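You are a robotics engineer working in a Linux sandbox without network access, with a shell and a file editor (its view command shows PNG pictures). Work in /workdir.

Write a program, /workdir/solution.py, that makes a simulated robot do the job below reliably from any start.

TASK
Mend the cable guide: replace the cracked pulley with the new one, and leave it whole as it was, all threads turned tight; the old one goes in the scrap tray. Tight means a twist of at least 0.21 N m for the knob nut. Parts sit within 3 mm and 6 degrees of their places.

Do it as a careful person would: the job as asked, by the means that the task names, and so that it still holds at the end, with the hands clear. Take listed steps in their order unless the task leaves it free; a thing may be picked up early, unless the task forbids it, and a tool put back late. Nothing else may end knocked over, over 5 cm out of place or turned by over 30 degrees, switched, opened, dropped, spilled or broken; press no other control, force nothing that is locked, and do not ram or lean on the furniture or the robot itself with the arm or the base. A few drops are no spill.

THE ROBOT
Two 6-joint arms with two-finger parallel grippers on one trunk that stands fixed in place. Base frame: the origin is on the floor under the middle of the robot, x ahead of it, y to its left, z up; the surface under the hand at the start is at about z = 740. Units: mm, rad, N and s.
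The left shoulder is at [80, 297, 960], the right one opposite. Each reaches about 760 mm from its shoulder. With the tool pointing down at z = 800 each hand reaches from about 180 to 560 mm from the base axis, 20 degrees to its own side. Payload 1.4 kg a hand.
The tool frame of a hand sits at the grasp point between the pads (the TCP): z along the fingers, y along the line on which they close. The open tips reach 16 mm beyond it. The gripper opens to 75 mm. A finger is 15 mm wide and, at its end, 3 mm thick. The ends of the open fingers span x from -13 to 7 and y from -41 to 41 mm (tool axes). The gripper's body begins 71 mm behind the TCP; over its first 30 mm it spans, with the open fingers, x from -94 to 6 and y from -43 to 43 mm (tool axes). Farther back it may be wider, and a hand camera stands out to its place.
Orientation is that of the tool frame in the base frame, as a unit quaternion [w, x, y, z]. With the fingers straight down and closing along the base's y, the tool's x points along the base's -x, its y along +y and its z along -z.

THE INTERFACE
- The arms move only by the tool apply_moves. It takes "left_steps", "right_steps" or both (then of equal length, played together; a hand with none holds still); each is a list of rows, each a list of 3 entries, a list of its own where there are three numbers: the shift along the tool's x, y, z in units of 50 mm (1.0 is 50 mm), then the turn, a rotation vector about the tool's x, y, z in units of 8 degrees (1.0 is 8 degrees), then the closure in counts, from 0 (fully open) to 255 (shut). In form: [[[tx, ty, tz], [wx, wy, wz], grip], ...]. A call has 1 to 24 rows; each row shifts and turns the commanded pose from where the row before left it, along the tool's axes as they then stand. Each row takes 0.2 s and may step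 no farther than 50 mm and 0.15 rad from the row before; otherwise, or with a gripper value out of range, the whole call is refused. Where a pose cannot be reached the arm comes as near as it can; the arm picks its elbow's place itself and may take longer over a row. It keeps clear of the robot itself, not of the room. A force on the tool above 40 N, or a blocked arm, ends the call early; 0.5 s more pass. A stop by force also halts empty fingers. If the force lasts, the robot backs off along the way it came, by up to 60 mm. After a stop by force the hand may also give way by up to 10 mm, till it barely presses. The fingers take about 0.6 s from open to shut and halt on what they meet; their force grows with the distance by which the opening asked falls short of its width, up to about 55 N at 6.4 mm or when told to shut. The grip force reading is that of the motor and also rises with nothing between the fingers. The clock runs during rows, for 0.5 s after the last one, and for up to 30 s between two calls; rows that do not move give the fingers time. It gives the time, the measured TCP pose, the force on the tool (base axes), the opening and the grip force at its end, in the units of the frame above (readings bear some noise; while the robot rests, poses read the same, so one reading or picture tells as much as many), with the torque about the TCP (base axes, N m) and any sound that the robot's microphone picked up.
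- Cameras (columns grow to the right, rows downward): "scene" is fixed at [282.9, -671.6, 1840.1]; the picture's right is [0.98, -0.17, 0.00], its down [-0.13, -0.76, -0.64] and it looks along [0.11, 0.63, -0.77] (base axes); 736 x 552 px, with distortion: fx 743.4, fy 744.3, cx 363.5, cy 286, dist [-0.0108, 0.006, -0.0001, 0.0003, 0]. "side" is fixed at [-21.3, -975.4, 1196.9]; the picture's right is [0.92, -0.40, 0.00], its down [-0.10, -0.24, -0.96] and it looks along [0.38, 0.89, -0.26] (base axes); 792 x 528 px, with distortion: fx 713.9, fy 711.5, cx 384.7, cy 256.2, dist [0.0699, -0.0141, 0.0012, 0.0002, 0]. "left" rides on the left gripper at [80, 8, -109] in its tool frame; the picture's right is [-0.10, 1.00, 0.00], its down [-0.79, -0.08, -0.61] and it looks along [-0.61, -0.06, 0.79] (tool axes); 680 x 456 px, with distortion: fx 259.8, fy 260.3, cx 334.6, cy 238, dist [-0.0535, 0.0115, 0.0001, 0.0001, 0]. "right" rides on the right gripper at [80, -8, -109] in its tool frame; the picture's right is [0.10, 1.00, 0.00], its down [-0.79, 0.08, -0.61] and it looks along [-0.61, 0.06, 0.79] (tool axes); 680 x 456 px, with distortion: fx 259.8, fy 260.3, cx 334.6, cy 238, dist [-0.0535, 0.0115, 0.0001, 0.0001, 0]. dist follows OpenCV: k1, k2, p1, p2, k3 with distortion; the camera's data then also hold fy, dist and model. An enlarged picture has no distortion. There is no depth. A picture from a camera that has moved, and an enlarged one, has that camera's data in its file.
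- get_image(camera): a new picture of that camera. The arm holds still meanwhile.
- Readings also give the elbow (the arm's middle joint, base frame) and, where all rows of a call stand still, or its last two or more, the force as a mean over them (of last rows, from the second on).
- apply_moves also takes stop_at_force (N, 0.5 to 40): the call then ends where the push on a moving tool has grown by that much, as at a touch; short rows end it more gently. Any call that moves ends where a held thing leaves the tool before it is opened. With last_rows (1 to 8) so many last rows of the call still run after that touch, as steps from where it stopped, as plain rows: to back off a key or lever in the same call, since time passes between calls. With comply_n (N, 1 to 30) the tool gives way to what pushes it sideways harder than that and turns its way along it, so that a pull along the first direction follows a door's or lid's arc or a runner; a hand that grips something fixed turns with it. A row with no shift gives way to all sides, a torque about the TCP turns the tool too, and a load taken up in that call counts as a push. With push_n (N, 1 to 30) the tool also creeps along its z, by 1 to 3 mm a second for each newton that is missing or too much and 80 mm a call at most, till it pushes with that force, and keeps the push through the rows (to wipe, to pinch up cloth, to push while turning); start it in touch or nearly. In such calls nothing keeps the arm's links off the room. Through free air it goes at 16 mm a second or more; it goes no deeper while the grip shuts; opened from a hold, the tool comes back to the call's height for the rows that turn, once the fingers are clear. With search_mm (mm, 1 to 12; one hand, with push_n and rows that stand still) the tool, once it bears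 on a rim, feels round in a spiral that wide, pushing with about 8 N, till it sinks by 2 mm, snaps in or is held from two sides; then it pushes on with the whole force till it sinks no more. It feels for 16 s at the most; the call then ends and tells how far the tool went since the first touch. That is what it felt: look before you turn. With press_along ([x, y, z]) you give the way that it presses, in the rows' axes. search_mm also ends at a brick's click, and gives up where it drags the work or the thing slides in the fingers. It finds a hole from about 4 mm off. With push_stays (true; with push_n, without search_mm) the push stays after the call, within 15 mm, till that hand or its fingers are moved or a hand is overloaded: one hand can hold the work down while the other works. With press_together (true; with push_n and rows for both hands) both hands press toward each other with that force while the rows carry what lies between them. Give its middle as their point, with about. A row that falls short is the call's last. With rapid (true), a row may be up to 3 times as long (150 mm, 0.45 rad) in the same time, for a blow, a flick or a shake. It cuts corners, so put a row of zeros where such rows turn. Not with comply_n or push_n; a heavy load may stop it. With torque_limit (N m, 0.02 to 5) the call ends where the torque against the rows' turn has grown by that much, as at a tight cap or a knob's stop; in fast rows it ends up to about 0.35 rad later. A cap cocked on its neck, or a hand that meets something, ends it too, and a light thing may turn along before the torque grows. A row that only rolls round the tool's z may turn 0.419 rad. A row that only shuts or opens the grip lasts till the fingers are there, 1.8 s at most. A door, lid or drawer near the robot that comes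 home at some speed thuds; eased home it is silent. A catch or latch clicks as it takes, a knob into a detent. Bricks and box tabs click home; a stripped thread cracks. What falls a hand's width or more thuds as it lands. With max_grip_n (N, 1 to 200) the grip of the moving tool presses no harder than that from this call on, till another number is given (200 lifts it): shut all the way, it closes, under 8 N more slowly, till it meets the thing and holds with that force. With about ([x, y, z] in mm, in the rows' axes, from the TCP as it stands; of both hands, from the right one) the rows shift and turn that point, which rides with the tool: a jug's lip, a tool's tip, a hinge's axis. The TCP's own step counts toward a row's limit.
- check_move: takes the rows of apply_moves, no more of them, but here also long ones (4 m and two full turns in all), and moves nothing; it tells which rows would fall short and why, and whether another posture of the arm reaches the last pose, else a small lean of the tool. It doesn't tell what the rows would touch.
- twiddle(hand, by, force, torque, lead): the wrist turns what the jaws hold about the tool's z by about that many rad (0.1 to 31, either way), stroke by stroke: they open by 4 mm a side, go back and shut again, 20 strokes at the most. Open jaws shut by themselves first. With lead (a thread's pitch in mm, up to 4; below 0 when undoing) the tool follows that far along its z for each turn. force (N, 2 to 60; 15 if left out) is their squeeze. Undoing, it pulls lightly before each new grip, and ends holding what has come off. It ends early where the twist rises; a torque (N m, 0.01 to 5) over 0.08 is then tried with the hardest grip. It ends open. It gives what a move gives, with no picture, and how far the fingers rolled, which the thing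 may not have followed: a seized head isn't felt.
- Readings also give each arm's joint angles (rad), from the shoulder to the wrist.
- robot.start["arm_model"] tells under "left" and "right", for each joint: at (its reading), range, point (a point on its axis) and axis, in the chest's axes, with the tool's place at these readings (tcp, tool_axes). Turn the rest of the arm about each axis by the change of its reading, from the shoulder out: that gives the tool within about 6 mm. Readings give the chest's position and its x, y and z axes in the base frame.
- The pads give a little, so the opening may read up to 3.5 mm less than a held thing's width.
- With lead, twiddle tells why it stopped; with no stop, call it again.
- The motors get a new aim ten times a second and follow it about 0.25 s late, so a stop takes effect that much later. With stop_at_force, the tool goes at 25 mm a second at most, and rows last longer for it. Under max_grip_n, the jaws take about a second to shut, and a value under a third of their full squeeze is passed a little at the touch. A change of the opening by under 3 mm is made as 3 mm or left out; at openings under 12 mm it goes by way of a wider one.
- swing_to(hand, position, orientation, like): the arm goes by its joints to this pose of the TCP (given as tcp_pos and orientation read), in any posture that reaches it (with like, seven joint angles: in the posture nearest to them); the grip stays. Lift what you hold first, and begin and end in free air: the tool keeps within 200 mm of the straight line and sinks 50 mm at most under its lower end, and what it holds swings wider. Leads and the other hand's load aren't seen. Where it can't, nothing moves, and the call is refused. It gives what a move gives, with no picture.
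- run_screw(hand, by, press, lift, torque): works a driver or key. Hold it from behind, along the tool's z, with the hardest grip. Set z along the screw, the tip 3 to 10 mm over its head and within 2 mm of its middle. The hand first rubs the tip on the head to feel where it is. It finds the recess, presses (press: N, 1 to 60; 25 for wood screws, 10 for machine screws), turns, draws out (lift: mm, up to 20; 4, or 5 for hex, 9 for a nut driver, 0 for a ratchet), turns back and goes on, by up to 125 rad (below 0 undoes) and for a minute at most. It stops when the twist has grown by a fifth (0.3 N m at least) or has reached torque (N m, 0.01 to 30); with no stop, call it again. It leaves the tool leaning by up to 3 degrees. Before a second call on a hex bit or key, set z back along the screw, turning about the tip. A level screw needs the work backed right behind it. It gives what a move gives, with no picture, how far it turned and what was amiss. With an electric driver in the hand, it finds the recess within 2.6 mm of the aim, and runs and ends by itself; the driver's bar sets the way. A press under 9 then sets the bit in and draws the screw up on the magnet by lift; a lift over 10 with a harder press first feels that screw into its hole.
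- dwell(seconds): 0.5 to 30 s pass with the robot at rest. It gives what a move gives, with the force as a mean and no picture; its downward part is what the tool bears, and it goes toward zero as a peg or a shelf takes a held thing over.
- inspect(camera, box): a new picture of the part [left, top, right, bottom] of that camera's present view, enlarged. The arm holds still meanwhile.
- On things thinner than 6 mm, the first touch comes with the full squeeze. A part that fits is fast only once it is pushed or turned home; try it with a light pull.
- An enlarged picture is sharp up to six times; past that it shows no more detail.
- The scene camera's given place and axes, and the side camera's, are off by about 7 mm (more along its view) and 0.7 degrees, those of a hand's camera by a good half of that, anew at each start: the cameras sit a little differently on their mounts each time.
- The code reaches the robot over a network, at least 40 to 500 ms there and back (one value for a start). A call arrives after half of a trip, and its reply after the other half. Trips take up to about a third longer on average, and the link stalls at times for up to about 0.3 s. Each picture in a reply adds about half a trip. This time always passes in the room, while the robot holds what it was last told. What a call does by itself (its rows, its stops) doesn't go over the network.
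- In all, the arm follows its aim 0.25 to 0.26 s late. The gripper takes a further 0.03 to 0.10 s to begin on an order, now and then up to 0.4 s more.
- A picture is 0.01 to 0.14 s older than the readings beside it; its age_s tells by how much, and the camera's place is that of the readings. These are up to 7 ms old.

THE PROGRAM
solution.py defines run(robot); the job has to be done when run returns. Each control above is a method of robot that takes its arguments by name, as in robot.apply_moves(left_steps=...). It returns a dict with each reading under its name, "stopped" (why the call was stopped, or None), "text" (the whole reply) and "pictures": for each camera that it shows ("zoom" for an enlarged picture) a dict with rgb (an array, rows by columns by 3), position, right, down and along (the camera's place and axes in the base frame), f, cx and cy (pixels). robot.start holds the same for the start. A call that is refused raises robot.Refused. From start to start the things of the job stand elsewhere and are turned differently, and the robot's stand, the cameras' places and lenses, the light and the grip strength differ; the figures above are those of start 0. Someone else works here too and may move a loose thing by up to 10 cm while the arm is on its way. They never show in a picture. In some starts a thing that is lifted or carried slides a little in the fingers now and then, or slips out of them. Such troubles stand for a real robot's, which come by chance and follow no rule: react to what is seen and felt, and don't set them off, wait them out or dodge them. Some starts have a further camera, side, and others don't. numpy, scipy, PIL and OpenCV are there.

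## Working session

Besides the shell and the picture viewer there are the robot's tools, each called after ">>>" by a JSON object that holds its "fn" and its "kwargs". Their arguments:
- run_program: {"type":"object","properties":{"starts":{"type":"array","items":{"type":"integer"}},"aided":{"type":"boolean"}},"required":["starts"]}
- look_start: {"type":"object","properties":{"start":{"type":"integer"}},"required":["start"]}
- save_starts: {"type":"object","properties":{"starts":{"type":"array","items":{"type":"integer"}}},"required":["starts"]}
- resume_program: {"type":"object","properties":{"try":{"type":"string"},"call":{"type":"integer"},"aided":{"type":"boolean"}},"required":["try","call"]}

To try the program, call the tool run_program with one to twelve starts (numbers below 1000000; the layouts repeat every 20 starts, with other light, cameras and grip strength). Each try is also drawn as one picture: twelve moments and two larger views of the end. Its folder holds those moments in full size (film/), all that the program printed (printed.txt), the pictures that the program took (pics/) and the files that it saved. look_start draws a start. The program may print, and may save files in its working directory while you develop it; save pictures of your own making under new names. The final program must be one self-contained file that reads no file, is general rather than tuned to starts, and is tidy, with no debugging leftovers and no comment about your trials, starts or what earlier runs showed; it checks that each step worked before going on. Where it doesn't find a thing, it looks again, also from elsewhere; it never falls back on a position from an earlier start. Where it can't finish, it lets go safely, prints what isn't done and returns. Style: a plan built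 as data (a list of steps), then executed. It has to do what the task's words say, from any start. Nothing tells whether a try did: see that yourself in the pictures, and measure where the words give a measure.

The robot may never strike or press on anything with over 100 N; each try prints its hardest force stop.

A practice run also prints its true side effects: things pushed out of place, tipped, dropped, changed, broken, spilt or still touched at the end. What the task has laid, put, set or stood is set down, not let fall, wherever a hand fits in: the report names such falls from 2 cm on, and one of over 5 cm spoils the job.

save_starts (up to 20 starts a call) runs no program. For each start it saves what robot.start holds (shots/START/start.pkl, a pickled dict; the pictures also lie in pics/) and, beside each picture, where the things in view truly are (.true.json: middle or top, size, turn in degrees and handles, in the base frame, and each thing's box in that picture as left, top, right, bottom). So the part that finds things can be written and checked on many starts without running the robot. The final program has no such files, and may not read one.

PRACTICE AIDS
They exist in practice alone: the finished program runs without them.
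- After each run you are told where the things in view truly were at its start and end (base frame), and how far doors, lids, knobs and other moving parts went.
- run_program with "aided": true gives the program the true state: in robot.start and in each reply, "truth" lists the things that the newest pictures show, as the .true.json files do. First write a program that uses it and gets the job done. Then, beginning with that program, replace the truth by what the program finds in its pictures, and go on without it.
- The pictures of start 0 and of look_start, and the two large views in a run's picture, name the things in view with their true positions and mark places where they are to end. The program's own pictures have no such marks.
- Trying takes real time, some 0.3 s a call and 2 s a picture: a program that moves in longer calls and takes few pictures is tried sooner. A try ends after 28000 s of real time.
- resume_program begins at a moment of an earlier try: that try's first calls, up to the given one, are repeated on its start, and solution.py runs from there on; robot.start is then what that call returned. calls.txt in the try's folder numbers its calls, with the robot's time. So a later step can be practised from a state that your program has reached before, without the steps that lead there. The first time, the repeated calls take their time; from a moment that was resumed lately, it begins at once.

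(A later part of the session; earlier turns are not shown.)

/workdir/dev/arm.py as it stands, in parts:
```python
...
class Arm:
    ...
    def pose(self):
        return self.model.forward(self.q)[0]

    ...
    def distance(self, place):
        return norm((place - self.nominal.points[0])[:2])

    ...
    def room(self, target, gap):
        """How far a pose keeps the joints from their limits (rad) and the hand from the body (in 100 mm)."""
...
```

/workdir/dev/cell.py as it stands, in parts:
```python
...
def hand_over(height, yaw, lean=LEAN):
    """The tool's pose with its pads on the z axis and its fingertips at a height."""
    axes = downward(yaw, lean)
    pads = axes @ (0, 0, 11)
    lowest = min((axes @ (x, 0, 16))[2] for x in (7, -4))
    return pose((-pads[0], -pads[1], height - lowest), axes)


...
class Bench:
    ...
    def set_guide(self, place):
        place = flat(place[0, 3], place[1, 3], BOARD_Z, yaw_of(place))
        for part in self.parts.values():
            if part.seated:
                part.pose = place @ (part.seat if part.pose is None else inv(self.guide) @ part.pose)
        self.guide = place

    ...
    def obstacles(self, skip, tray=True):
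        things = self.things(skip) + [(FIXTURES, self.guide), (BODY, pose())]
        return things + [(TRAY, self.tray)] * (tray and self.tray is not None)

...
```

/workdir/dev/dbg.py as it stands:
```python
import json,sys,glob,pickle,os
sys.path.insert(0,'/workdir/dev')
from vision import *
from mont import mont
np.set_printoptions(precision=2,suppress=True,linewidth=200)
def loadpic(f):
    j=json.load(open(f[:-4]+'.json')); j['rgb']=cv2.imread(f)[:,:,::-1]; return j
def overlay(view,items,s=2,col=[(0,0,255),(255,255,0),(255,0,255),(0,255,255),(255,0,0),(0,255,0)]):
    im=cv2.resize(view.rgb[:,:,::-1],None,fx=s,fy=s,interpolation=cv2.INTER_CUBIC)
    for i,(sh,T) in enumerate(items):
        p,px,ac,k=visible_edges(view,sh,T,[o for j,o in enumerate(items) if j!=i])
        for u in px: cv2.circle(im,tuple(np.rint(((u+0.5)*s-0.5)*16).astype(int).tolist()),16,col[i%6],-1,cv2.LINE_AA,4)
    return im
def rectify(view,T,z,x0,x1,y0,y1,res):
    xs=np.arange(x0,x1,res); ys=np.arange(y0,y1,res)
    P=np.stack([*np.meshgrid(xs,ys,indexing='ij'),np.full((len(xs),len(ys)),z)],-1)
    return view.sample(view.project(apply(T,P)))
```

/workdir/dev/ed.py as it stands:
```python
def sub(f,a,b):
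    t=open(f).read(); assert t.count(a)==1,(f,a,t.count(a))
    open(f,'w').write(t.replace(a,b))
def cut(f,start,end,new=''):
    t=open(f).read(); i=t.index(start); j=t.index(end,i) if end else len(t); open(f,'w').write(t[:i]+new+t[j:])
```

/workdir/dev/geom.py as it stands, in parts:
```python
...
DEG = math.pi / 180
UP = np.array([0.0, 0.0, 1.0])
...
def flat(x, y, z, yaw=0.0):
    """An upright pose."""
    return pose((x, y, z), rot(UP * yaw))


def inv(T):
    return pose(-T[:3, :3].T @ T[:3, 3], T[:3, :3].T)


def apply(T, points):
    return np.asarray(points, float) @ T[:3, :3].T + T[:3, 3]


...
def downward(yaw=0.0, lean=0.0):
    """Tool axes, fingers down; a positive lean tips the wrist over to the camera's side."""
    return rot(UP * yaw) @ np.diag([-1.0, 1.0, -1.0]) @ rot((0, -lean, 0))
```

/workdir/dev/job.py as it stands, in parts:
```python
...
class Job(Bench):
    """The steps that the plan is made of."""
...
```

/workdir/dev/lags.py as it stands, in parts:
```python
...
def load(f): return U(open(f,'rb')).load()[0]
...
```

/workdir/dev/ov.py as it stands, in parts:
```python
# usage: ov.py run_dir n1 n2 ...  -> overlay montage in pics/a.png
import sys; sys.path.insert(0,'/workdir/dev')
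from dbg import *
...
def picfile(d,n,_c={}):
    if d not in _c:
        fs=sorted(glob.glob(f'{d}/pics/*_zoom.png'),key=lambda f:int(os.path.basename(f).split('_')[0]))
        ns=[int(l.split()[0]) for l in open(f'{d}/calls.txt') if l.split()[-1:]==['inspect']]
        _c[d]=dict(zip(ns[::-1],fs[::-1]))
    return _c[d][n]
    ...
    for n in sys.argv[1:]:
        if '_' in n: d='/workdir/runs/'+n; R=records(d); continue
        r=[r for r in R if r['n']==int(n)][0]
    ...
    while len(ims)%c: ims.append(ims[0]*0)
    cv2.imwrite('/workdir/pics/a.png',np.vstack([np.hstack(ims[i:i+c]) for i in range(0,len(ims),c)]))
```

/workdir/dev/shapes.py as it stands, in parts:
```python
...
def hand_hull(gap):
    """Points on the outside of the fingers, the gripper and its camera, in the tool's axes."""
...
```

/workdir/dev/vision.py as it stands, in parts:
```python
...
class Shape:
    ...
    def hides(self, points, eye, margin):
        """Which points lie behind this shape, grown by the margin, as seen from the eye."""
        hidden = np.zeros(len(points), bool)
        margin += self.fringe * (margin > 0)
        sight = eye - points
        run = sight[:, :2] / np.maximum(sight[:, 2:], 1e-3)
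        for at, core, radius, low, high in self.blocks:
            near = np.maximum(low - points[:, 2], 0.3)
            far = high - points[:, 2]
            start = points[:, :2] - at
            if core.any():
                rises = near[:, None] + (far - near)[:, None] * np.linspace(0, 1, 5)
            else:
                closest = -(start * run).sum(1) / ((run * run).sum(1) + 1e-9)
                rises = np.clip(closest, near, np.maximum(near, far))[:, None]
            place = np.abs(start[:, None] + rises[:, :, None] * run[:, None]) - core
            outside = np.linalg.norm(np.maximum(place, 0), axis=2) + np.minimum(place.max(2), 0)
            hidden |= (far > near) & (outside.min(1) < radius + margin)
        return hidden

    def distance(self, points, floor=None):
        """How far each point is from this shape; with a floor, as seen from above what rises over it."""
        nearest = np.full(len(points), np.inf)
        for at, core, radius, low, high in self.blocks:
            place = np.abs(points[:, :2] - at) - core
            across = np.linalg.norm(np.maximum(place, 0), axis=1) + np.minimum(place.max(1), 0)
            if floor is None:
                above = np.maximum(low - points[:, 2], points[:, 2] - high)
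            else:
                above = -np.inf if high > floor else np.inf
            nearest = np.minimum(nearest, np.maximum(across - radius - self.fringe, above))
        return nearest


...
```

```bash
cd /workdir/runs; awk '$1>=148 && $1<=226' 026_start49/log.txt | cut -c1-200; grep -A14 "^== 16[5-7] " 026_start49/texts.txt | cut -c1-220 | grep -vE "right_|chest|elbow"
```

```text
 148    0   load left nut 0.82 91 [ 1.   0.  19.7] [-0.1  0.1  0.1] [-0.1  0.  -0.1] 27.7
 150    0   look 0.78 295 [ 0.3 -0.   0.2] [0.1 0.1 0. ] [0.7 0.5 0.8]
 150    0   align [ 0.3 -0.4] h 4.7 [-0.4 -0.3  0. ]
 151  319   dipped [ 0.8 -0.9  2.7] [-2.7  2.4  2.4]
 153    0   load left nut 0.82 92 [ 0.9  0.  19.7] [ 0. -0. -0.] [ 0.1 -0.   0.1] 27.7
 153    0   pushed [0.2 0.2 7.1] [ 3.7 -3.6  1.5]
 154  324   down [ 0.3  0.1 -0.5] [ 0.  -1.1  5.9]
 157    0   look 0.83 249 [0.2 0.8 0.3] [ 0.2 -0.1  0.2] [0.9 0.7 1.1]
 158    0   gauge left nut 0.78 112 [-0.2  0.3  7.5] tilt 0.4 yaw -17
 158    0 STEP 5 unscrew left nut wall 662
 161    0   look 0.71 292 [-0.3 -2.8  1. ] [ 0.  -0.1 -0.4] [0.8 0.7 0.8]
 162    0   gauge left nut 0.77 112 [0.1 0.2 7.7] tilt 0.1 yaw 56
 164    0   look 0.74 259 [0.1 0.1 0.5] [ 0.5 -0.1 -0.3] [0.6 0.5 0.9]
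 167  348   !! apply_moves stopped in row 10 (left hand): the held thing left the tool; the commanded pose is now the measured one
 167  348   TROUBLE stopped in row 10 (left hand): the held thing left the tool; the commanded pose is now the measured one
 174    0   look 0.66 283 [ 1.7  0.7 -0.8] [-0.   0.1 -0.6] [0.8 0.7 0.8]
 175    0   gauge left nut 0.78 111 [-0.2  0.1  8.2] tilt 0.4 yaw -19
 177    0   look 0.63 261 [0.2 0.1 1.4] [ 0.3 -0.1 -0.3] [0.7 0.5 0.9]
 180  374   !! apply_moves stopped in row 9 (left hand): the held thing left the tool; the commanded pose is now the measured one
 180  374   TROUBLE stopped in row 9 (left hand): the held thing left the tool; the commanded pose is now the measured one
 187    0   look 0.66 284 [ 0.8 -0.2 -0.6] [ 0.1  0.1 -0.3] [0.9 0.7 0.8]
 188    0   gauge left nut 0.77 111 [-0.2  0.2  8. ] tilt 0.2 yaw 52
 190    0   look 0.66 263 [ 0.1 -0.2  0.6] [ 0.1  0.2 -0.4] [0.7 0.5 0.8]
 192  400   !! apply_moves stopped in row 10 (left hand): the held thing left the tool; the commanded pose is now the measured one
 192  400   TROUBLE stopped in row 10 (left hand): the held thing left the tool; the commanded pose is now the measured one
 199    0   look 0.65 291 [ 0.3 -0.2 -0. ] [-0.1  0.   0.1] [0.9 0.7 0.8]
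 200    0   gauge left nut 0.79 112 [ 0.1 -0.1  8.1] tilt 0.3 yaw -16
 202    0   look 0.66 262 [0.6 0.7 0.1] [ 0.1  0.3 -0.1] [0.7 0.5 0.9]
 205  426   !! apply_moves stopped in row 9 (left hand): the held thing left the tool; the commanded pose is now the measured one
 205  426   TROUBLE stopped in row 9 (left hand): the held thing left the tool; the commanded pose is now the measured one
 212    0   look 0.67 285 [-0.1 -0.5  0.1] [-0.   0.  -0.1] [0.9 0.7 0.8]
 213    0   gauge left nut 0.77 112 [0.1 0.  8. ] tilt 0.1 yaw -21
 215    0   look 0.67 259 [0.2 0.1 0.5] [ 0.3 -0.  -0.2] [0.7 0.5 0.9]
 217  452   stroke 0 run 8.6 28.2 [-0.08  0.05  0.11] [332.0, 71.0, 817.0] -34.0 1 F [332.0, 15.0, 785.0] 0
 219  456   pull [ 0.4 -0.2  1.6] [ 0.  -0.2 -5.6] [332.0, 71.0, 822.0] -34.0 1 F [332.0, 15.0, 785.0] 0
 220    0   look 0.81 190 [ 0.7 -0.6 -0.6] [-0.1 -0.   0.2] [0.5 0.4 0.4]
 221    0   gauge left nut 0.84 95 [-0.  -0.3 15.4] tilt 0.5 yaw -35
 223    0   load left nut 0.82 95 [ 2.4  0.1 19.7] [-0.3 -0.3  0.1] [-0.   0.2 -0. ] 28.2
 223    0 STEP 6 set_aside left nut wall 881
 223    0   carry [98. 97. 97. 97. 97. 97. 97. 93. 86. 81. 74. 60. 46. 41. 37. 33. 38.]
== 165 {'left_steps': 4} time_s: 342.5
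left_tcp_pos: [333.6, 71.7, 828.0]
left_orientation: [0.03, 0.938, 0.335, -0.09]
left_ft_force: [-1.3, 1.5, -0.9]
left_wrist_torque: [-0.17, -0.03, -0.07]
left_finger_gap: 49.8
left_grasp_force: 0.0
left_joint angles: [0.728, 0.459, 0.0, 1.861, 0.855, 1.384, -1.73]
--
== 166 {'left_steps': 3, 'max_grip_n': 25} time_s: 344.6
left_tcp_pos: [333.5, 70.8, 828.1]
left_orientation: [0.031, 0.937, 0.335, -0.091]
left_ft_force: [2.0, -1.3, 0.5]
left_mean force: [1.3, -0.74, 0.14]
left_wrist_torque: [0.07, 0.07, -0.04]
left_finger_gap: 28.3
left_grasp_force: 24.3
left_joint angles: [0.73, 0.459, 0.0, 1.861, 0.852, 1.382, -1.73]
--
== 167 {'left_steps': 16, 'rapid': True} time_s: 347.9
left_tcp_pos: [350.6, 63.1, 829.3]
left_orientation: [0.139, 0.038, 0.99, -0.013]
left_ft_force: [-0.6, 1.1, -0.5]
left_wrist_torque: [-0.05, 0.04, 0.0]
left_finger_gap: 0.0
left_grasp_force: 40.3
left_joint angles: [0.684, 0.445, 0.0, 1.885, 0.571, 1.717, 0.59]
```

```bash
cd /workdir/runs; awk '$1>=163 && $1<=200' 026_start43/log.txt | cut -c1-170; awk '$1>=106 && $1<=125' 026_start45/log.txt | cut -c1-170;  awk '$1>=106 && $1<=135' 026_start40/log.txt | cut -c1-170
```

```text
 163    0 DROP left nut from [ 2. 79. 77.] -> [-33.0, 150.0, 12.0] tilt 44 [0.0, -56.0, 54.0] tilt 0
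 163    0   TROUBLE chaos
 169    0   look 0.79 302 [0.5 0.9 1. ] [-0.1 -0.2  0.1] [1.  0.8 1.1]
 170    0   sight left nut [(0.36, array([394., 173.])), (0.26, array([391., 170.])), (0.23, array([398., 170.])), (0.21, array([395.,  90.]))]
 172    0   look 0.75 280 [-0.6  0.6 -0.7] [-0.1 -0.   0.2] [1.  0.5 1.4]
 173    0   locate left nut 0.21 112 [378.5 178.5 753.6] tilt 21.2 like 0.09 (-1.12, -0.06)
 175    0   look 0.80 292 [ 0.1 -1.5 -0. ] [ 0.1  0.2 -0.2] [1.1 0.5 1. ]
 176    0   locate left nut 0.27 104 [399.1 178.6 752.6] tilt 25.5 like 0.63 (-1.23, 0.27)
 178    0   look 0.78 268 [-0.   1.3  0.1] [-0.1 -0.1  0.2] [1.  0.5 1.5]
 179    0   locate left nut 0.16 112 [386.7 171.2 751.7] tilt 0.0 like 0.09 (-1.12, -0.07)
 181    0   look 0.78 326 [-0.3 -1.   0.2] [ 0.2  0.1 -0.1] [0.9 0.4 0.9]
 182    0   locate left nut 0.31 107 [399.1 177.9 752.2] tilt 22.5 like 0.72 (-1.1, 0.28)
 184    0   look 0.78 347 [ 0.2 -0.2 -0.4] [-0.2 -0.3 -0.2] [1.1 1.  1. ]
 185    0   sight left nut [(0.45, array([390., 173.])), (0.44, array([395., 174.])), (0.29, array([394., 170.])), (0.28, array([399., 174.]))]
 187    0   look 0.78 261 [-0.8  0.7  0.1] [-0.   0.   0.1] [1.  0.5 1.5]
 188    0   locate left nut 0.20 112 [391.9 173.5 745. ] tilt 14.6 like 0.16 (-1.28, 0.02)
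 190    0   look 0.79 293 [ 0.4 -0.3  0.3] [ 0.2  0.3 -0.1] [1.1 0.5 1. ]
 191    0   locate left nut 0.30 110 [393.7 172.9 757.8] tilt 12.4 like 0.66 (-1.12, 0.25)
 193    0   look 0.75 281 [-0.1  0.9  0.1] [-0.1 -0.   0.2] [1.  0.5 1.4]
 194    0   locate left nut 0.19 113 [378.5 177.8 752.7] tilt 24.7 like 0.12 (-1.26, -0.01)
 196    0   look 0.80 286 [ 0.2 -0.8  0.3] [ 0.1  0.2 -0.1] [1.  0.5 1. ]
 197    0   locate left nut 0.31 109 [391.7 170.5 761.1] tilt 7.3 like 0.64 (-1.18, 0.26)
 199    0   look 0.77 392 [-0.6 -0.6  0.7] [ 0.1 -0.  -0.2] [0.8 0.7 1.3]
 200    0   sight left nut [(0.42, array([426.,  88.])), (0.28, array([393., 177.])), (0.23, array([389., 177.])), (0.21, array([392., 173.]))]
 106    0 DROP left nut from [ 3. 78. 77.] -> [13.0, 155.0, 8.0] tilt 180 [0.0, -56.0, 54.0] tilt 0
 106    0   TROUBLE chaos
 112    0   look 0.81 353 [-0.4 -0.5  0.6] [-0.1 -0.3  0.1] [0.9 0.9 1. ]
 113    0   sight left nut [(0.46, array([393., 167.])), (0.38, array([393., 164.])), (0.32, array([398., 161.])), (0.29, array([398., 170.]))]
 115    0   look 0.77 341 [-2.3 -0.1  0.3] [ 0.1 -0.1  0.2] [0.7 0.4 0.9]
 116    0   locate left nut 0.62 112 [396.8 166.2 747.6] tilt 0.8 like 0.89 (-1.02, 0.36)
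 119    0   look 0.78 356 [-0.4 -0.8 -0.5] [0.  0.1 0. ] [0.5 0.4 0.7]
 120    0   locate left nut 0.63 112 [396.7 166.3 747.8] tilt 0.6 like 0.71 (-1.23, 0.33)
 122    0   look 0.77 316 [ 0.4 -0.2 -0.1] [0.2 0.1 0.1] [0.5 0.5 0.5]
 123    0   locate left nut 0.57 112 [396.7 166.3 747.6] tilt 0.7 like 0.70 (-1.18, 0.29)
 106    0 DROP left nut from [ 6. 86. 76.] -> [22.0, 172.0, 12.0] tilt 44 [23.0, 177.0, 12.0] tilt 44 [0.0, -56.0, 54.0] tilt 0
 106    0   TROUBLE chaos
 112    0   look 0.81 384 [-0.6 -0.3  1.1] [ 0.  -0.  -0.2] [0.8 0.7 0.8]
 113    0   sight left nut [(0.65, array([512., 273.])), (0.36, array([508., 273.])), (0.25, array([506., 269.])), (0.18, array([463., 180.]))]
 115    0   look 0.79 351 [-1.8  1.2 -0.2] [-0.2  0.2  0.3] [0.6 0.3 0.8]
 116    0   locate left nut 0.59 89 [519.1 268.6 755.3] tilt 31.4 like 0.96 (-0.9, 0.4)
 119    0   look 0.73 357 [ 0.   0.7 -1.3] [-0.2  0.3  0.2] [0.5 0.6 0.5]
 120    0   locate left nut 0.79 112 [519.9 276.3 759.4] tilt 43.4 like 0.89 (-1.02, 0.37)
 122    0   look 0.68 152 [ 0.1 -1.5 -0.8] [-0.2 -0.1 -0.2] [3.3 1.4 1.2]
 123    0   locate left nut 0.79 112 [518.2 276.3 758.8] tilt 43.2 like 0.69 (-1.3, 0.41)
 128  282   at grasp [-0.1  0.4 -0.2]
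 131    0   load left nut 0.78 98 [ 2.   0.1 22. ] [-0.4 -0.1  1.2] [ 2.4  0.  -1.2] 28.1
 131    0   carry [41. 41. 41. 41. 40.]
 133    0   look 0.75 351 [-0.6 -0.7  0.8] [ 0.3  0.1 -0.2] [0.4 0.3 0.5]
 134    0   load left nut 0.78 98 [ 1.8  0.2 22.3] [ 0.2  0.  -0.2] [ 0.1 -0.4  0.2] 28.1
```

```bash
cd /workdir; cat > dev/raw.py <<'E'
# usage: raw.py run n n ... -> montage of the zoom pictures of these calls
import sys; sys.path.insert(0,'/workdir/dev')
from ov import *
ims=[]
for n in sys.argv[1:]:
    if '_' in n: d='/workdir/runs/'+n; continue
    im=cv2.resize(cv2.imread(picfile(d,int(n))),(510,342)); cv2.putText(im,n,(5,18),0,.6,(0,255,255),2); ims.append(im)
c=3 if len(ims)>4 else 2
while len(ims)%c: ims.append(ims[0]*0)
cv2.imwrite('/workdir/pics/a.png',np.vstack([np.hstack(ims[i:i+c]) for i in range(0,len(ims),c)]))
E
rm -f pics/a.png; python3 dev/raw.py 026_start43 173 176 026_start45 116 120 026_start40 116 120; ls -la pics/a.png
```

```text
-rw-r--r-- 1 agent agent 1234213 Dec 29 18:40 pics/a.png
```

View /workdir/pics/a.png

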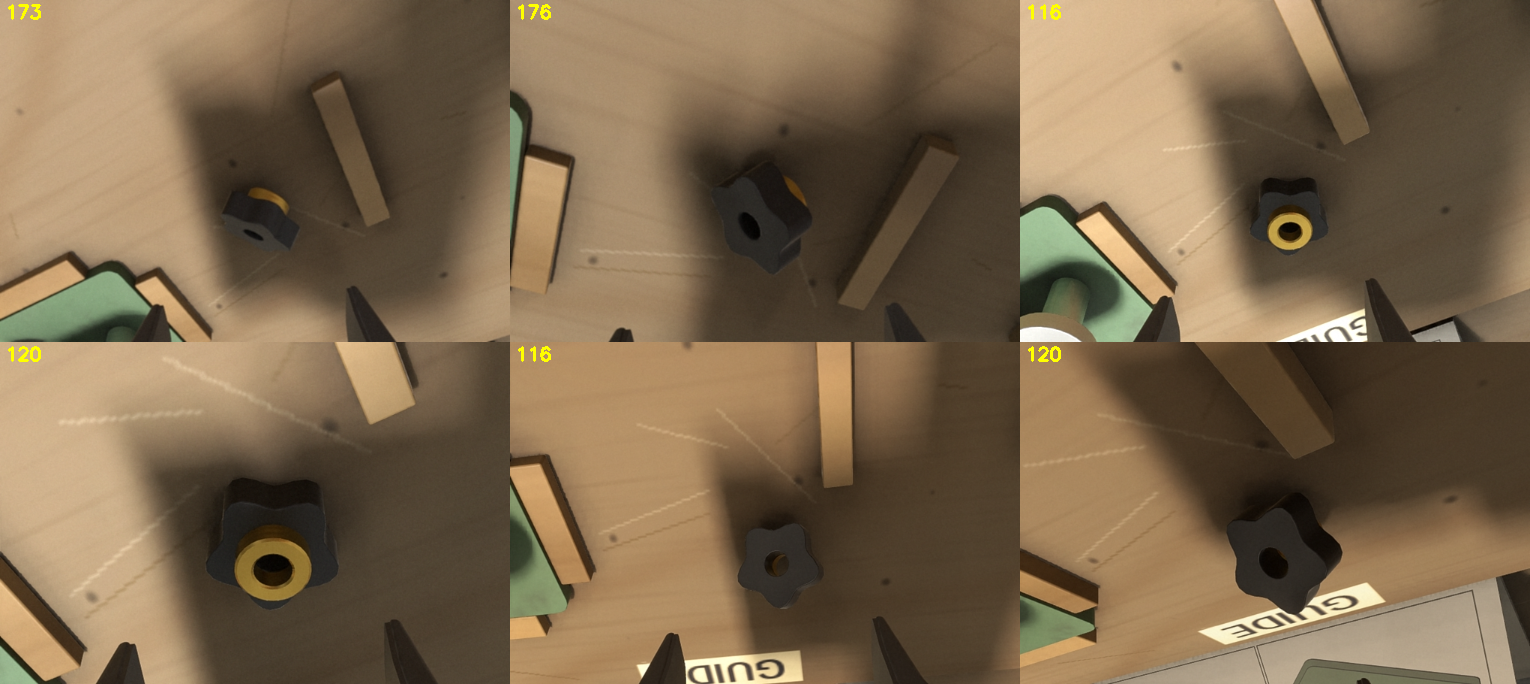

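```bash
cd /workdir/dev; cp geom.py vision.py shapes.py arm.py cell.py job.py bak/ 2>/dev/null; mkdir -p bak2; cp geom.py vision.py shapes.py arm.py cell.py job.py bak2/
python3 - <<'E'
import sys; sys.path.insert(0,'/workdir/dev')
from ed import *
sub('vision.py',"""            if floor is None:
                above = np.maximum(low - points[:, 2], points[:, 2] - high)
            else:
                above = -np.inf if high > floor else np.inf
""","""            above = points[:, 2] - high if floor is None else -np.inf if high > floor else np.inf
""")
sub('vision.py',"""        for at, core, radius, low, high in self.blocks:
            place = np.abs(points[:, :2] - at) - core""","""        for at, core, radius, _, high in self.blocks:
            place = np.abs(points[:, :2] - at) - core""")
E
sh mk.sh
cat > t18.py <<'E'
import sys,pickle,json,time; sys.path.insert(0,'/workdir')
from solution import *
class R: Refused=Exception
r=R(); r.start=pickle.load(open(f'/workdir/shots/0/start.pkl','rb')); j=Job(r); print(j.arms[0].nominal.limits.T)
for s in (0,1,2,3,7,15):
    r=R(); r.start=pickle.load(open(f'/workdir/shots/{s}/start.pkl','rb'))
    tr={t['name']:t for t in json.load(open(f'/workdir/shots/{s}/pics/000_scene.true.json'))['things']}
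    j=Job(r); c=tr['guide frame']['centre']; j.set_guide(flat(*c)); j.tray=j.guide@pose((40,-280,0)); t0=time.time()
    P=j.parts; P['new pulley'].pose=j.guide@flat(-32,220,0); p=P['left nut']; p.pose=None
    print(s,c)
    for arm in j.arms:
      hull=hand_hull(46); obs=[(sh,inv(pl)) for sh,pl in j.obstacles(p)]
      def ok(h): return min(sh.distance(apply(b@h,hull[12:])).min() for sh,b in obs)>3 and arm.room(h,46)>0.1
      out=[]
      for x in (-120,-90,-50,0,40):
        for y in (-140,-70,0,70,140):
            if abs(y)<100 and x>-80: continue
            best=(0,)
            for yaw in range(-150,151,30):
                pl=j.guide@flat(x,y,0,yaw*DEG)
                A=next((a for a in (48,44,40,35,30) if ok(pl@hand_over(1,0,a*DEG))),0)
                B=next((b for b in (44,40,35,30,25) if A and ok(pl@pose(UP*15,downward(0,-b*DEG))@pose((0,0,-11)))),0)
                best=max(best,(A+B,A,B,yaw))
            out.append('%d,%d:%s'%(x,y,'%d+%d@%d'%best[1:] if best[0]>=74 else '-'))
      print('  ',arm.side,*out)
E
python3 t18.py
```

```text
[[-2.58 -1.54  0.03 -1.54  0.03 -2.06]
 [ 3.02  2.06  3.05  1.54  3.11  2.06]]
0 [482.0, 115.0, 785.0]
   left -120,-140:- -120,-70:30+44@-120 -120,0:48+44@-120 -120,70:48+44@60 -120,140:48+44@-90 -90,-140:- -90,-70:- -90,0:44+44@-120 -90,70:48+40@60 -90,140:48+40@-90 -50,-140:- -50,140:48+35@60 0,-140:- 0,140:44+30@60 40,-140:- 40,140:30+44@90
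   right -120,-140:35+44@120 -120,-70:- -120,0:- -120,70:- -120,140:- -90,-140:35+44@120 -90,-70:- -90,0:- -90,70:- -90,140:- -50,-140:35+40@120 -50,140:- 0,-140:- 0,140:- 40,-140:- 40,140:-
1 [332.0, -85.0, 785.0]
   left -120,-140:- -120,-70:- -120,0:- -120,70:- -120,140:- -90,-140:- -90,-70:- -90,0:- -90,70:- -90,140:- -50,-140:- -50,140:- 0,-140:- 0,140:30+44@60 40,-140:- 40,140:-
   right -120,-140:- -120,-70:- -120,0:- -120,70:- -120,140:- -90,-140:- -90,-70:- -90,0:- -90,70:- -90,140:- -50,-140:- -50,140:- 0,-140:- 0,140:- 40,-140:- 40,140:-
2 [382.0, 115.0, 785.0]
   left -120,-140:- -120,-70:48+35@-90 -120,0:48+44@-90 -120,70:48+44@-90 -120,140:44+44@-90 -90,-140:- -90,-70:48+30@-90 -90,0:48+44@-90 -90,70:40+40@-90 -90,140:48+40@-90 -50,-140:- -50,140:48+35@60 0,-140:48+30@30 0,140:44+44@60 40,-140:- 40,140:48+30@-60
   right -120,-140:48+30@90 -120,-70:- -120,0:- -120,70:- -120,140:- -90,-140:48+30@90 -90,-70:- -90,0:- -90,70:- -90,140:- -50,-140:35+44@120 -50,140:- 0,-140:48+30@-30 0,140:- 40,-140:- 40,140:-
3 [432.0, 15.0, 785.0]
   left -120,-140:- -120,-70:- -120,0:- -120,70:48+40@-90 -120,140:48+44@-90 -90,-140:- -90,-70:- -90,0:48+44@-120 -90,70:40+44@-120 -90,140:48+40@-90 -50,-140:- -50,140:48+35@60 0,-140:- 0,140:44+44@60 40,-140:- 40,140:-
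   right -120,-140:48+44@90 -120,-70:48+35@90 -120,0:- -120,70:- -120,140:- -90,-140:48+40@90 -90,-70:44+44@120 -90,0:48+35@120 -90,70:- -90,140:- -50,-140:35+44@120 -50,140:- 0,-140:- 0,140:- 40,-140:- 40,140:-
7 [332.0, 65.0, 785.0]
   left -120,-140:- -120,-70:- -120,0:- -120,70:- -120,140:- -90,-140:- -90,-70:- -90,0:- -90,70:- -90,140:- -50,-140:- -50,140:- 0,-140:- 0,140:44+44@60 40,-140:- 40,140:48+30@-60
   right -120,-140:- -120,-70:- -120,0:- -120,70:- -120,140:- -90,-140:- -90,-70:- -90,0:- -90,70:- -90,140:- -50,-140:- -50,140:- 0,-140:- 0,140:- 40,-140:- 40,140:-
15 [482.0, -35.0, 785.0]
   left -120,-140:- -120,-70:- -120,0:- -120,70:40+44@-120 -120,140:44+44@-120 -90,-140:- -90,-70:- -90,0:- -90,70:40+44@-120 -90,140:48+44@-120 -50,-140:- -50,140:44+44@-120 0,-140:- 0,140:44+40@60 40,-140:- 40,140:-
   right -120,-140:48+44@90 -120,-70:44+44@120 -120,0:48+44@120 -120,70:- -120,140:- -90,-140:48+40@90 -90,-70:48+44@-60 -90,0:48+44@120 -90,70:- -90,140:- -50,-140:48+30@-60 -50,140:- 0,-140:- 0,140:- 40,-140:- 40,140:-
```

```bash
cd /workdir/runs; awk '$1>=200 && $1<=253' 026_start43/log.txt | grep -v look | cut -c1-170; echo; awk '$1>=153 && $1<=185' 026_start42/log.txt | grep -v look| cut -c1-170; echo;  awk '$1>=226 && $1<=335' 026_start41/log.txt | grep -v look| cut -c1-170 | tail -12; echo; awk '$1>=255 && $1<=270' 026_start46/log.txt | grep -v look| cut -c1-170; grep -h "guide frame" 026_start4[236]/printed.txt | head
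```

```text
 200    0   sight left nut [(0.42, array([426.,  88.])), (0.28, array([393., 177.])), (0.23, array([389., 177.])), (0.21, array([392., 173.]))]
 203    0   locate left nut 0.16 105 [400.6  94.  751.4] tilt 0.1 like 0.97 (-0.73, 0.35)
 206    0   locate left nut 0.15 109 [398.9  90.6 759.4] tilt 5.8 like 0.97 (-0.59, 0.36)
 209    0   locate left nut 0.20 115 [377.9 178.7 755.4] tilt 23.5 like 0.19 (-1.27, 0.04)
 212    0   locate left nut 0.30 109 [391.3 169.8 762. ] tilt 7.1 like 0.73 (-1.07, 0.27)
 215    0   sight left nut [(0.45, array([421.,  90.])), (0.42, array([425.,  89.])), (0.37, array([421.,  86.])), (0.35, array([424.,  93.]))]
 218    0   locate left nut 0.17 107 [401.   96.4 758.3] tilt 11.7 like 0.96 (-0.86, 0.36)
 221    0   locate left nut 0.20 107 [402.1  91.1 754.8] tilt 9.9 like 0.98 (-0.67, 0.36)
 224    0   locate left nut 0.17 95 [399.1  88.3 751.9] tilt 0.1 like 0.96 (-0.8, 0.35)
 227    0   locate left nut 0.16 96 [399.7  90.9 750.5] tilt 0.1 like 0.95 (-0.51, 0.36)
 230    0   sight left nut [(0.46, array([392., 184.])), (0.4, array([388., 183.])), (0.27, array([389., 179.])), (0.23, array([394., 179.]))]
 233    0   locate left nut 0.21 112 [397.8 174.6 751.2] tilt 8.2 like 0.34 (-0.71, 0.08)
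 236    0   locate left nut 0.33 104 [400.5 177.5 750.8] tilt 23.7 like 0.75 (-1.03, 0.27)
 239    0   locate left nut 0.22 112 [392.8 175.3 759.3] tilt 7.5 like 0.22 (-1.0, 0.03)
 242    0   locate left nut 0.32 111 [395.8 173.7 755.7] tilt 13.2 like 0.68 (-1.14, 0.27)
 246    0   sight left nut [(0.61, array([ 612., -129.])), (0.49, array([ 616., -130.])), (0.4, array([ 617., -126.])), (0.4, array([ 609., -131.]))]
 249    0   locate left nut 0.54 105 [ 614.5 -118.9  764.7] tilt 35.8 like 0.59 (-1.42, 0.41)
 251  456   TROUBLE the left hand cannot get at the left nut

 153    0 DROP left nut from [ 1. 55. 78.] -> [0.0, -56.0, 54.0] tilt 0 [106.0, 12.0, 8.0] tilt 5
 153    0   TROUBLE chaos
 160    0   gauge left nut 0.14 113 [-0.2 -0.2 16.1] tilt 1.0 yaw 14
 163    0   sight left nut [(0.68, array([477., 128.])), (0.39, array([478., 131.])), (0.37, array([471., 130.])), (0.37, array([472., 125.]))]
 166    0   locate left nut 0.67 112 [476.  128.6 753.2] tilt 4.5 like 0.65 (-1.33, 0.35)
 170    0   locate left nut 0.60 111 [476.  128.2 753.2] tilt 4.7 like 0.88 (-0.97, 0.33)
 173    0   locate left nut 0.25 112 [480.1 128.3 749.5] tilt 8.6 like 0.81 (-1.09, 0.32)
 173    0   TROUBLE the left nut is not where it was
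 179    0   sight left nut [(0.59, array([575.,  79.])), (0.49, array([544.,  21.])), (0.48, array([571.,  84.])), (0.46, array([571.,  80.]))]
 182    0   locate left nut 0.57 113 [573.9  79.6 764.8] tilt 11.1 like 0.59 (-1.42, 0.39)
 183  382   TROUBLE the left hand cannot get at the left nut

 304    0   locate left nut 0.13 103 [ 336.9 -162.3  751.3] tilt 0.1 like 0.86 (-0.4, 0.32)
 307    0   locate left nut 0.16 107 [ 295.3 -145.9  762.2] tilt 10.4 like 0.90 (-0.4, 0.37)
 310    0   locate left nut 0.14 89 [ 294.7 -147.7  746.4] tilt 6.9 like 0.90 (-0.4, 0.36)
 314    0   sight left nut [(0.38, array([332., -15.])), (0.35, array([328., -17.])), (0.3, array([332., -19.])), (0.12, array([420.,  80.]))]
 318    0   locate left nut 0.16 90 [316.5   8.5 754.7] tilt 3.1 like 0.21 (-0.4, 0.02)
 321    0   locate left nut 0.15 81 [354.3 -20.9 758. ] tilt 7.0 like 0.93 (-0.43, 0.4)
 324    0   locate left nut 0.15 92 [318.5  11.8 753.5] tilt 9.5 like 0.20 (-0.45, 0.01)
 327    0   locate left nut 0.15 66 [355.2 -20.4 749.8] tilt 11.9 like 0.87 (-0.33, 0.4)
 330    0   sight left nut [(0.8, array([ 494., -257.])), (0.53, array([ 497., -149.])), (0.49, array([ 498., -145.])), (0.47, array([ 491., -260.]))]
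 332    0   locate left nut 0.55 102 [ 496.7 -250.5  762.4] tilt 25.7 like 0.85 (-1.08, 0.44)
 333  616   TROUBLE the right hand cannot get at the left nut
 333  616 GIVE UP

 255    0 DROP collar from [-22. -57.  77.] -> [-26.0, -56.0, 13.0] tilt 0
 255    0   TROUBLE chaos
 262    0   sight collar [(0.93, array([ 410., -111.])), (0.53, array([ 409., -115.])), (0.49, array([ 406., -112.])), (0.42, array([ 414., -111.]))]
 265    0   locate collar 0.26 108 [ 407.6 -125.1  753.2] tilt 12.1 like 0.00 (-0.5, 0.31)
 268    0   locate collar 0.40 11 [ 407.2 -125.9  751.1] tilt 0.0 like 0.00 (-0.61, 0.29)
```

```bash
cd /workdir/dev; cat ../runs/025_start21/state0[789].json; echo; grep -E "STEP" ../runs/025_start21/log.txt | head -12; grep -E "STEP|DROP" ../runs/026_start47/log.txt ../runs/026_start45/log.txt ../runs/026_start43/log.txt ../runs/026_start46/log.txt | cut -c1-120; cat ../runs/025_start21/printed.txt | head -30; sed -n 1,12p ../runs/025_start21/calls.txt
```

```text
[[236.29856337041053, 333.9229294402395, 1003.2913364434969, 344.0264110897741, -222.32792827799116, 822.1899218801613], 207][[236.29856337041053, 333.9229294402395, 1003.2913364434969, 241.63184832870905, -80.8781890679072, 822.0575910358888], 225][[236.29856337041053, 333.9229294402395, 1003.2913364434969, 287.1536683623999, -222.21350900697445, 818.0306442095336], 242]
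   0    0 STEP 0 find_guide wall 0
   8    0 STEP 1 find new pulley wall 34
  22    0 STEP 2 search_tray wall 90
  29    0 STEP 3 unscrew left nut wall 113
 112    0 STEP 4 set_aside left nut wall 539
 119    0 STEP 5 unscrew right nut wall 559
 199    0 STEP 6 set_aside right nut wall 904
 207    0 STEP 7 set_aside cover bar wall 943
 225    0 STEP 8 set_aside collar wall 1000
 242    0 STEP 9 scrap cracked pulley wall 1054
 265    0 STEP 10 mount new pulley wall 1122
 327    0 STEP 11 mount collar wall 1308
../runs/026_start47/log.txt:   0    0 STEP 0 find_guide wall 0
../runs/026_start47/log.txt:   8    0 STEP 1 find new pulley wall 31
../runs/026_start47/log.txt:  13    0 STEP 2 search_tray wall 47
../runs/026_start47/log.txt:  27    0 STEP 3 unscrew left nut wall 97
../runs/026_start47/log.txt: 100    0 STEP 4 set_aside left nut wall 550
../runs/026_start47/log.txt: 108    0 STEP 5 unscrew right nut wall 582
../runs/026_start47/log.txt: 180    0 STEP 6 set_aside right nut wall 986
../runs/026_start47/log.txt: 187    0 STEP 7 set_aside cover bar wall 1016
../runs/026_start47/log.txt: 206    0 STEP 8 set_aside collar wall 1077
../runs/026_start47/log.txt: 224    0 DROP collar from [-21.  56.  78.] -> [-41.0, 55.0, 13.0] tilt 5
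../runs/026_start47/log.txt: 251    0 DROP collar from [-41.  68.  24.] -> [-50.0, 76.0, 8.0] tilt 20
../runs/026_start47/log.txt: 283    0 STEP 9 scrap cracked pulley wall 1283
../runs/026_start47/log.txt: 306    0 STEP 10 mount new pulley wall 1379
../runs/026_start47/log.txt: 335    0 STEP 11 mount collar wall 1523
../runs/026_start47/log.txt: 372    0 STEP 12 mount cover bar wall 1681
../runs/026_start47/log.txt: 408    0 DROP cover bar from [-53. -44.  55.] -> [-70.0, -40.0, 4.0] tilt 0
../runs/026_start45/log.txt:   0    0 STEP 0 find_guide wall 0
../runs/026_start45/log.txt:   8    0 STEP 1 search_tray wall 26
../runs/026_start45/log.txt:  22    0 STEP 2 unscrew left nut wall 72
../runs/026_start45/log.txt: 101    0 STEP 3 set_aside left nut wall 505
../runs/026_start45/log.txt: 106    0 DROP left nut from [ 3. 78. 77.] -> [13.0, 155.0, 8.0] tilt 180 [0.0, -56.0, 54.0]
../runs/026_start45/log.txt: 138    0 STEP 4 mount left nut wall 624
../runs/026_start45/log.txt: 156    0 DROP left nut from [ 2. 83. 79.] -> [0.0, -56.0, 54.0] tilt 0 [9.0, 161.0, 8.0] ti
../runs/026_start43/log.txt:   0    0 STEP 0 find_guide wall 0
../runs/026_start43/log.txt:   8    0 STEP 1 search_tray wall 26
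../runs/026_start43/log.txt:  22    0 STEP 2 unscrew left nut wall 66
../runs/026_start43/log.txt: 108    0 STEP 3 set_aside left nut wall 489
../runs/026_start43/log.txt: 116    0 STEP 4 mount left nut wall 519
../runs/026_start43/log.txt: 134    0 DROP left nut from [  8. 134.  28.] -> [8.0, 132.0, 8.0] tilt 0 [0.0, -56.0, 54.0]
../runs/026_start43/log.txt: 163    0 DROP left nut from [ 2. 79. 77.] -> [-33.0, 150.0, 12.0] tilt 44 [0.0, -56.0, 54.0
../runs/026_start46/log.txt:   0    0 STEP 0 find_guide wall 0
../runs/026_start46/log.txt:   8    0 STEP 1 find new pulley wall 30
../runs/026_start46/log.txt:  21    0 STEP 2 search_tray wall 76
../runs/026_start46/log.txt:  29    0 STEP 3 unscrew left nut wall 95
../runs/026_start46/log.txt: 108    0 STEP 4 set_aside left nut wall 488
../runs/026_start46/log.txt: 116    0 STEP 5 unscrew right nut wall 523
../runs/026_start46/log.txt: 192    0 STEP 6 set_aside right nut wall 908
../runs/026_start46/log.txt: 200    0 STEP 7 set_aside cover bar wall 939
../runs/026_start46/log.txt: 237    0 STEP 8 set_aside collar wall 1030
../runs/026_start46/log.txt: 255    0 DROP collar from [-22. -57.  77.] -> [-26.0, -56.0, 13.0] tilt 0
wall 2730
1 4.8 s apply_moves
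2 7.6 s apply_moves
3 7.7 s inspect
4 8.6 s inspect
5 13.0 s apply_moves
6 13.1 s inspect
7 17.4 s apply_moves
8 17.5 s inspect
9 21.7 s apply_moves
10 26.7 s apply_moves
11 26.8 s inspect
12 27.8 s inspect
```

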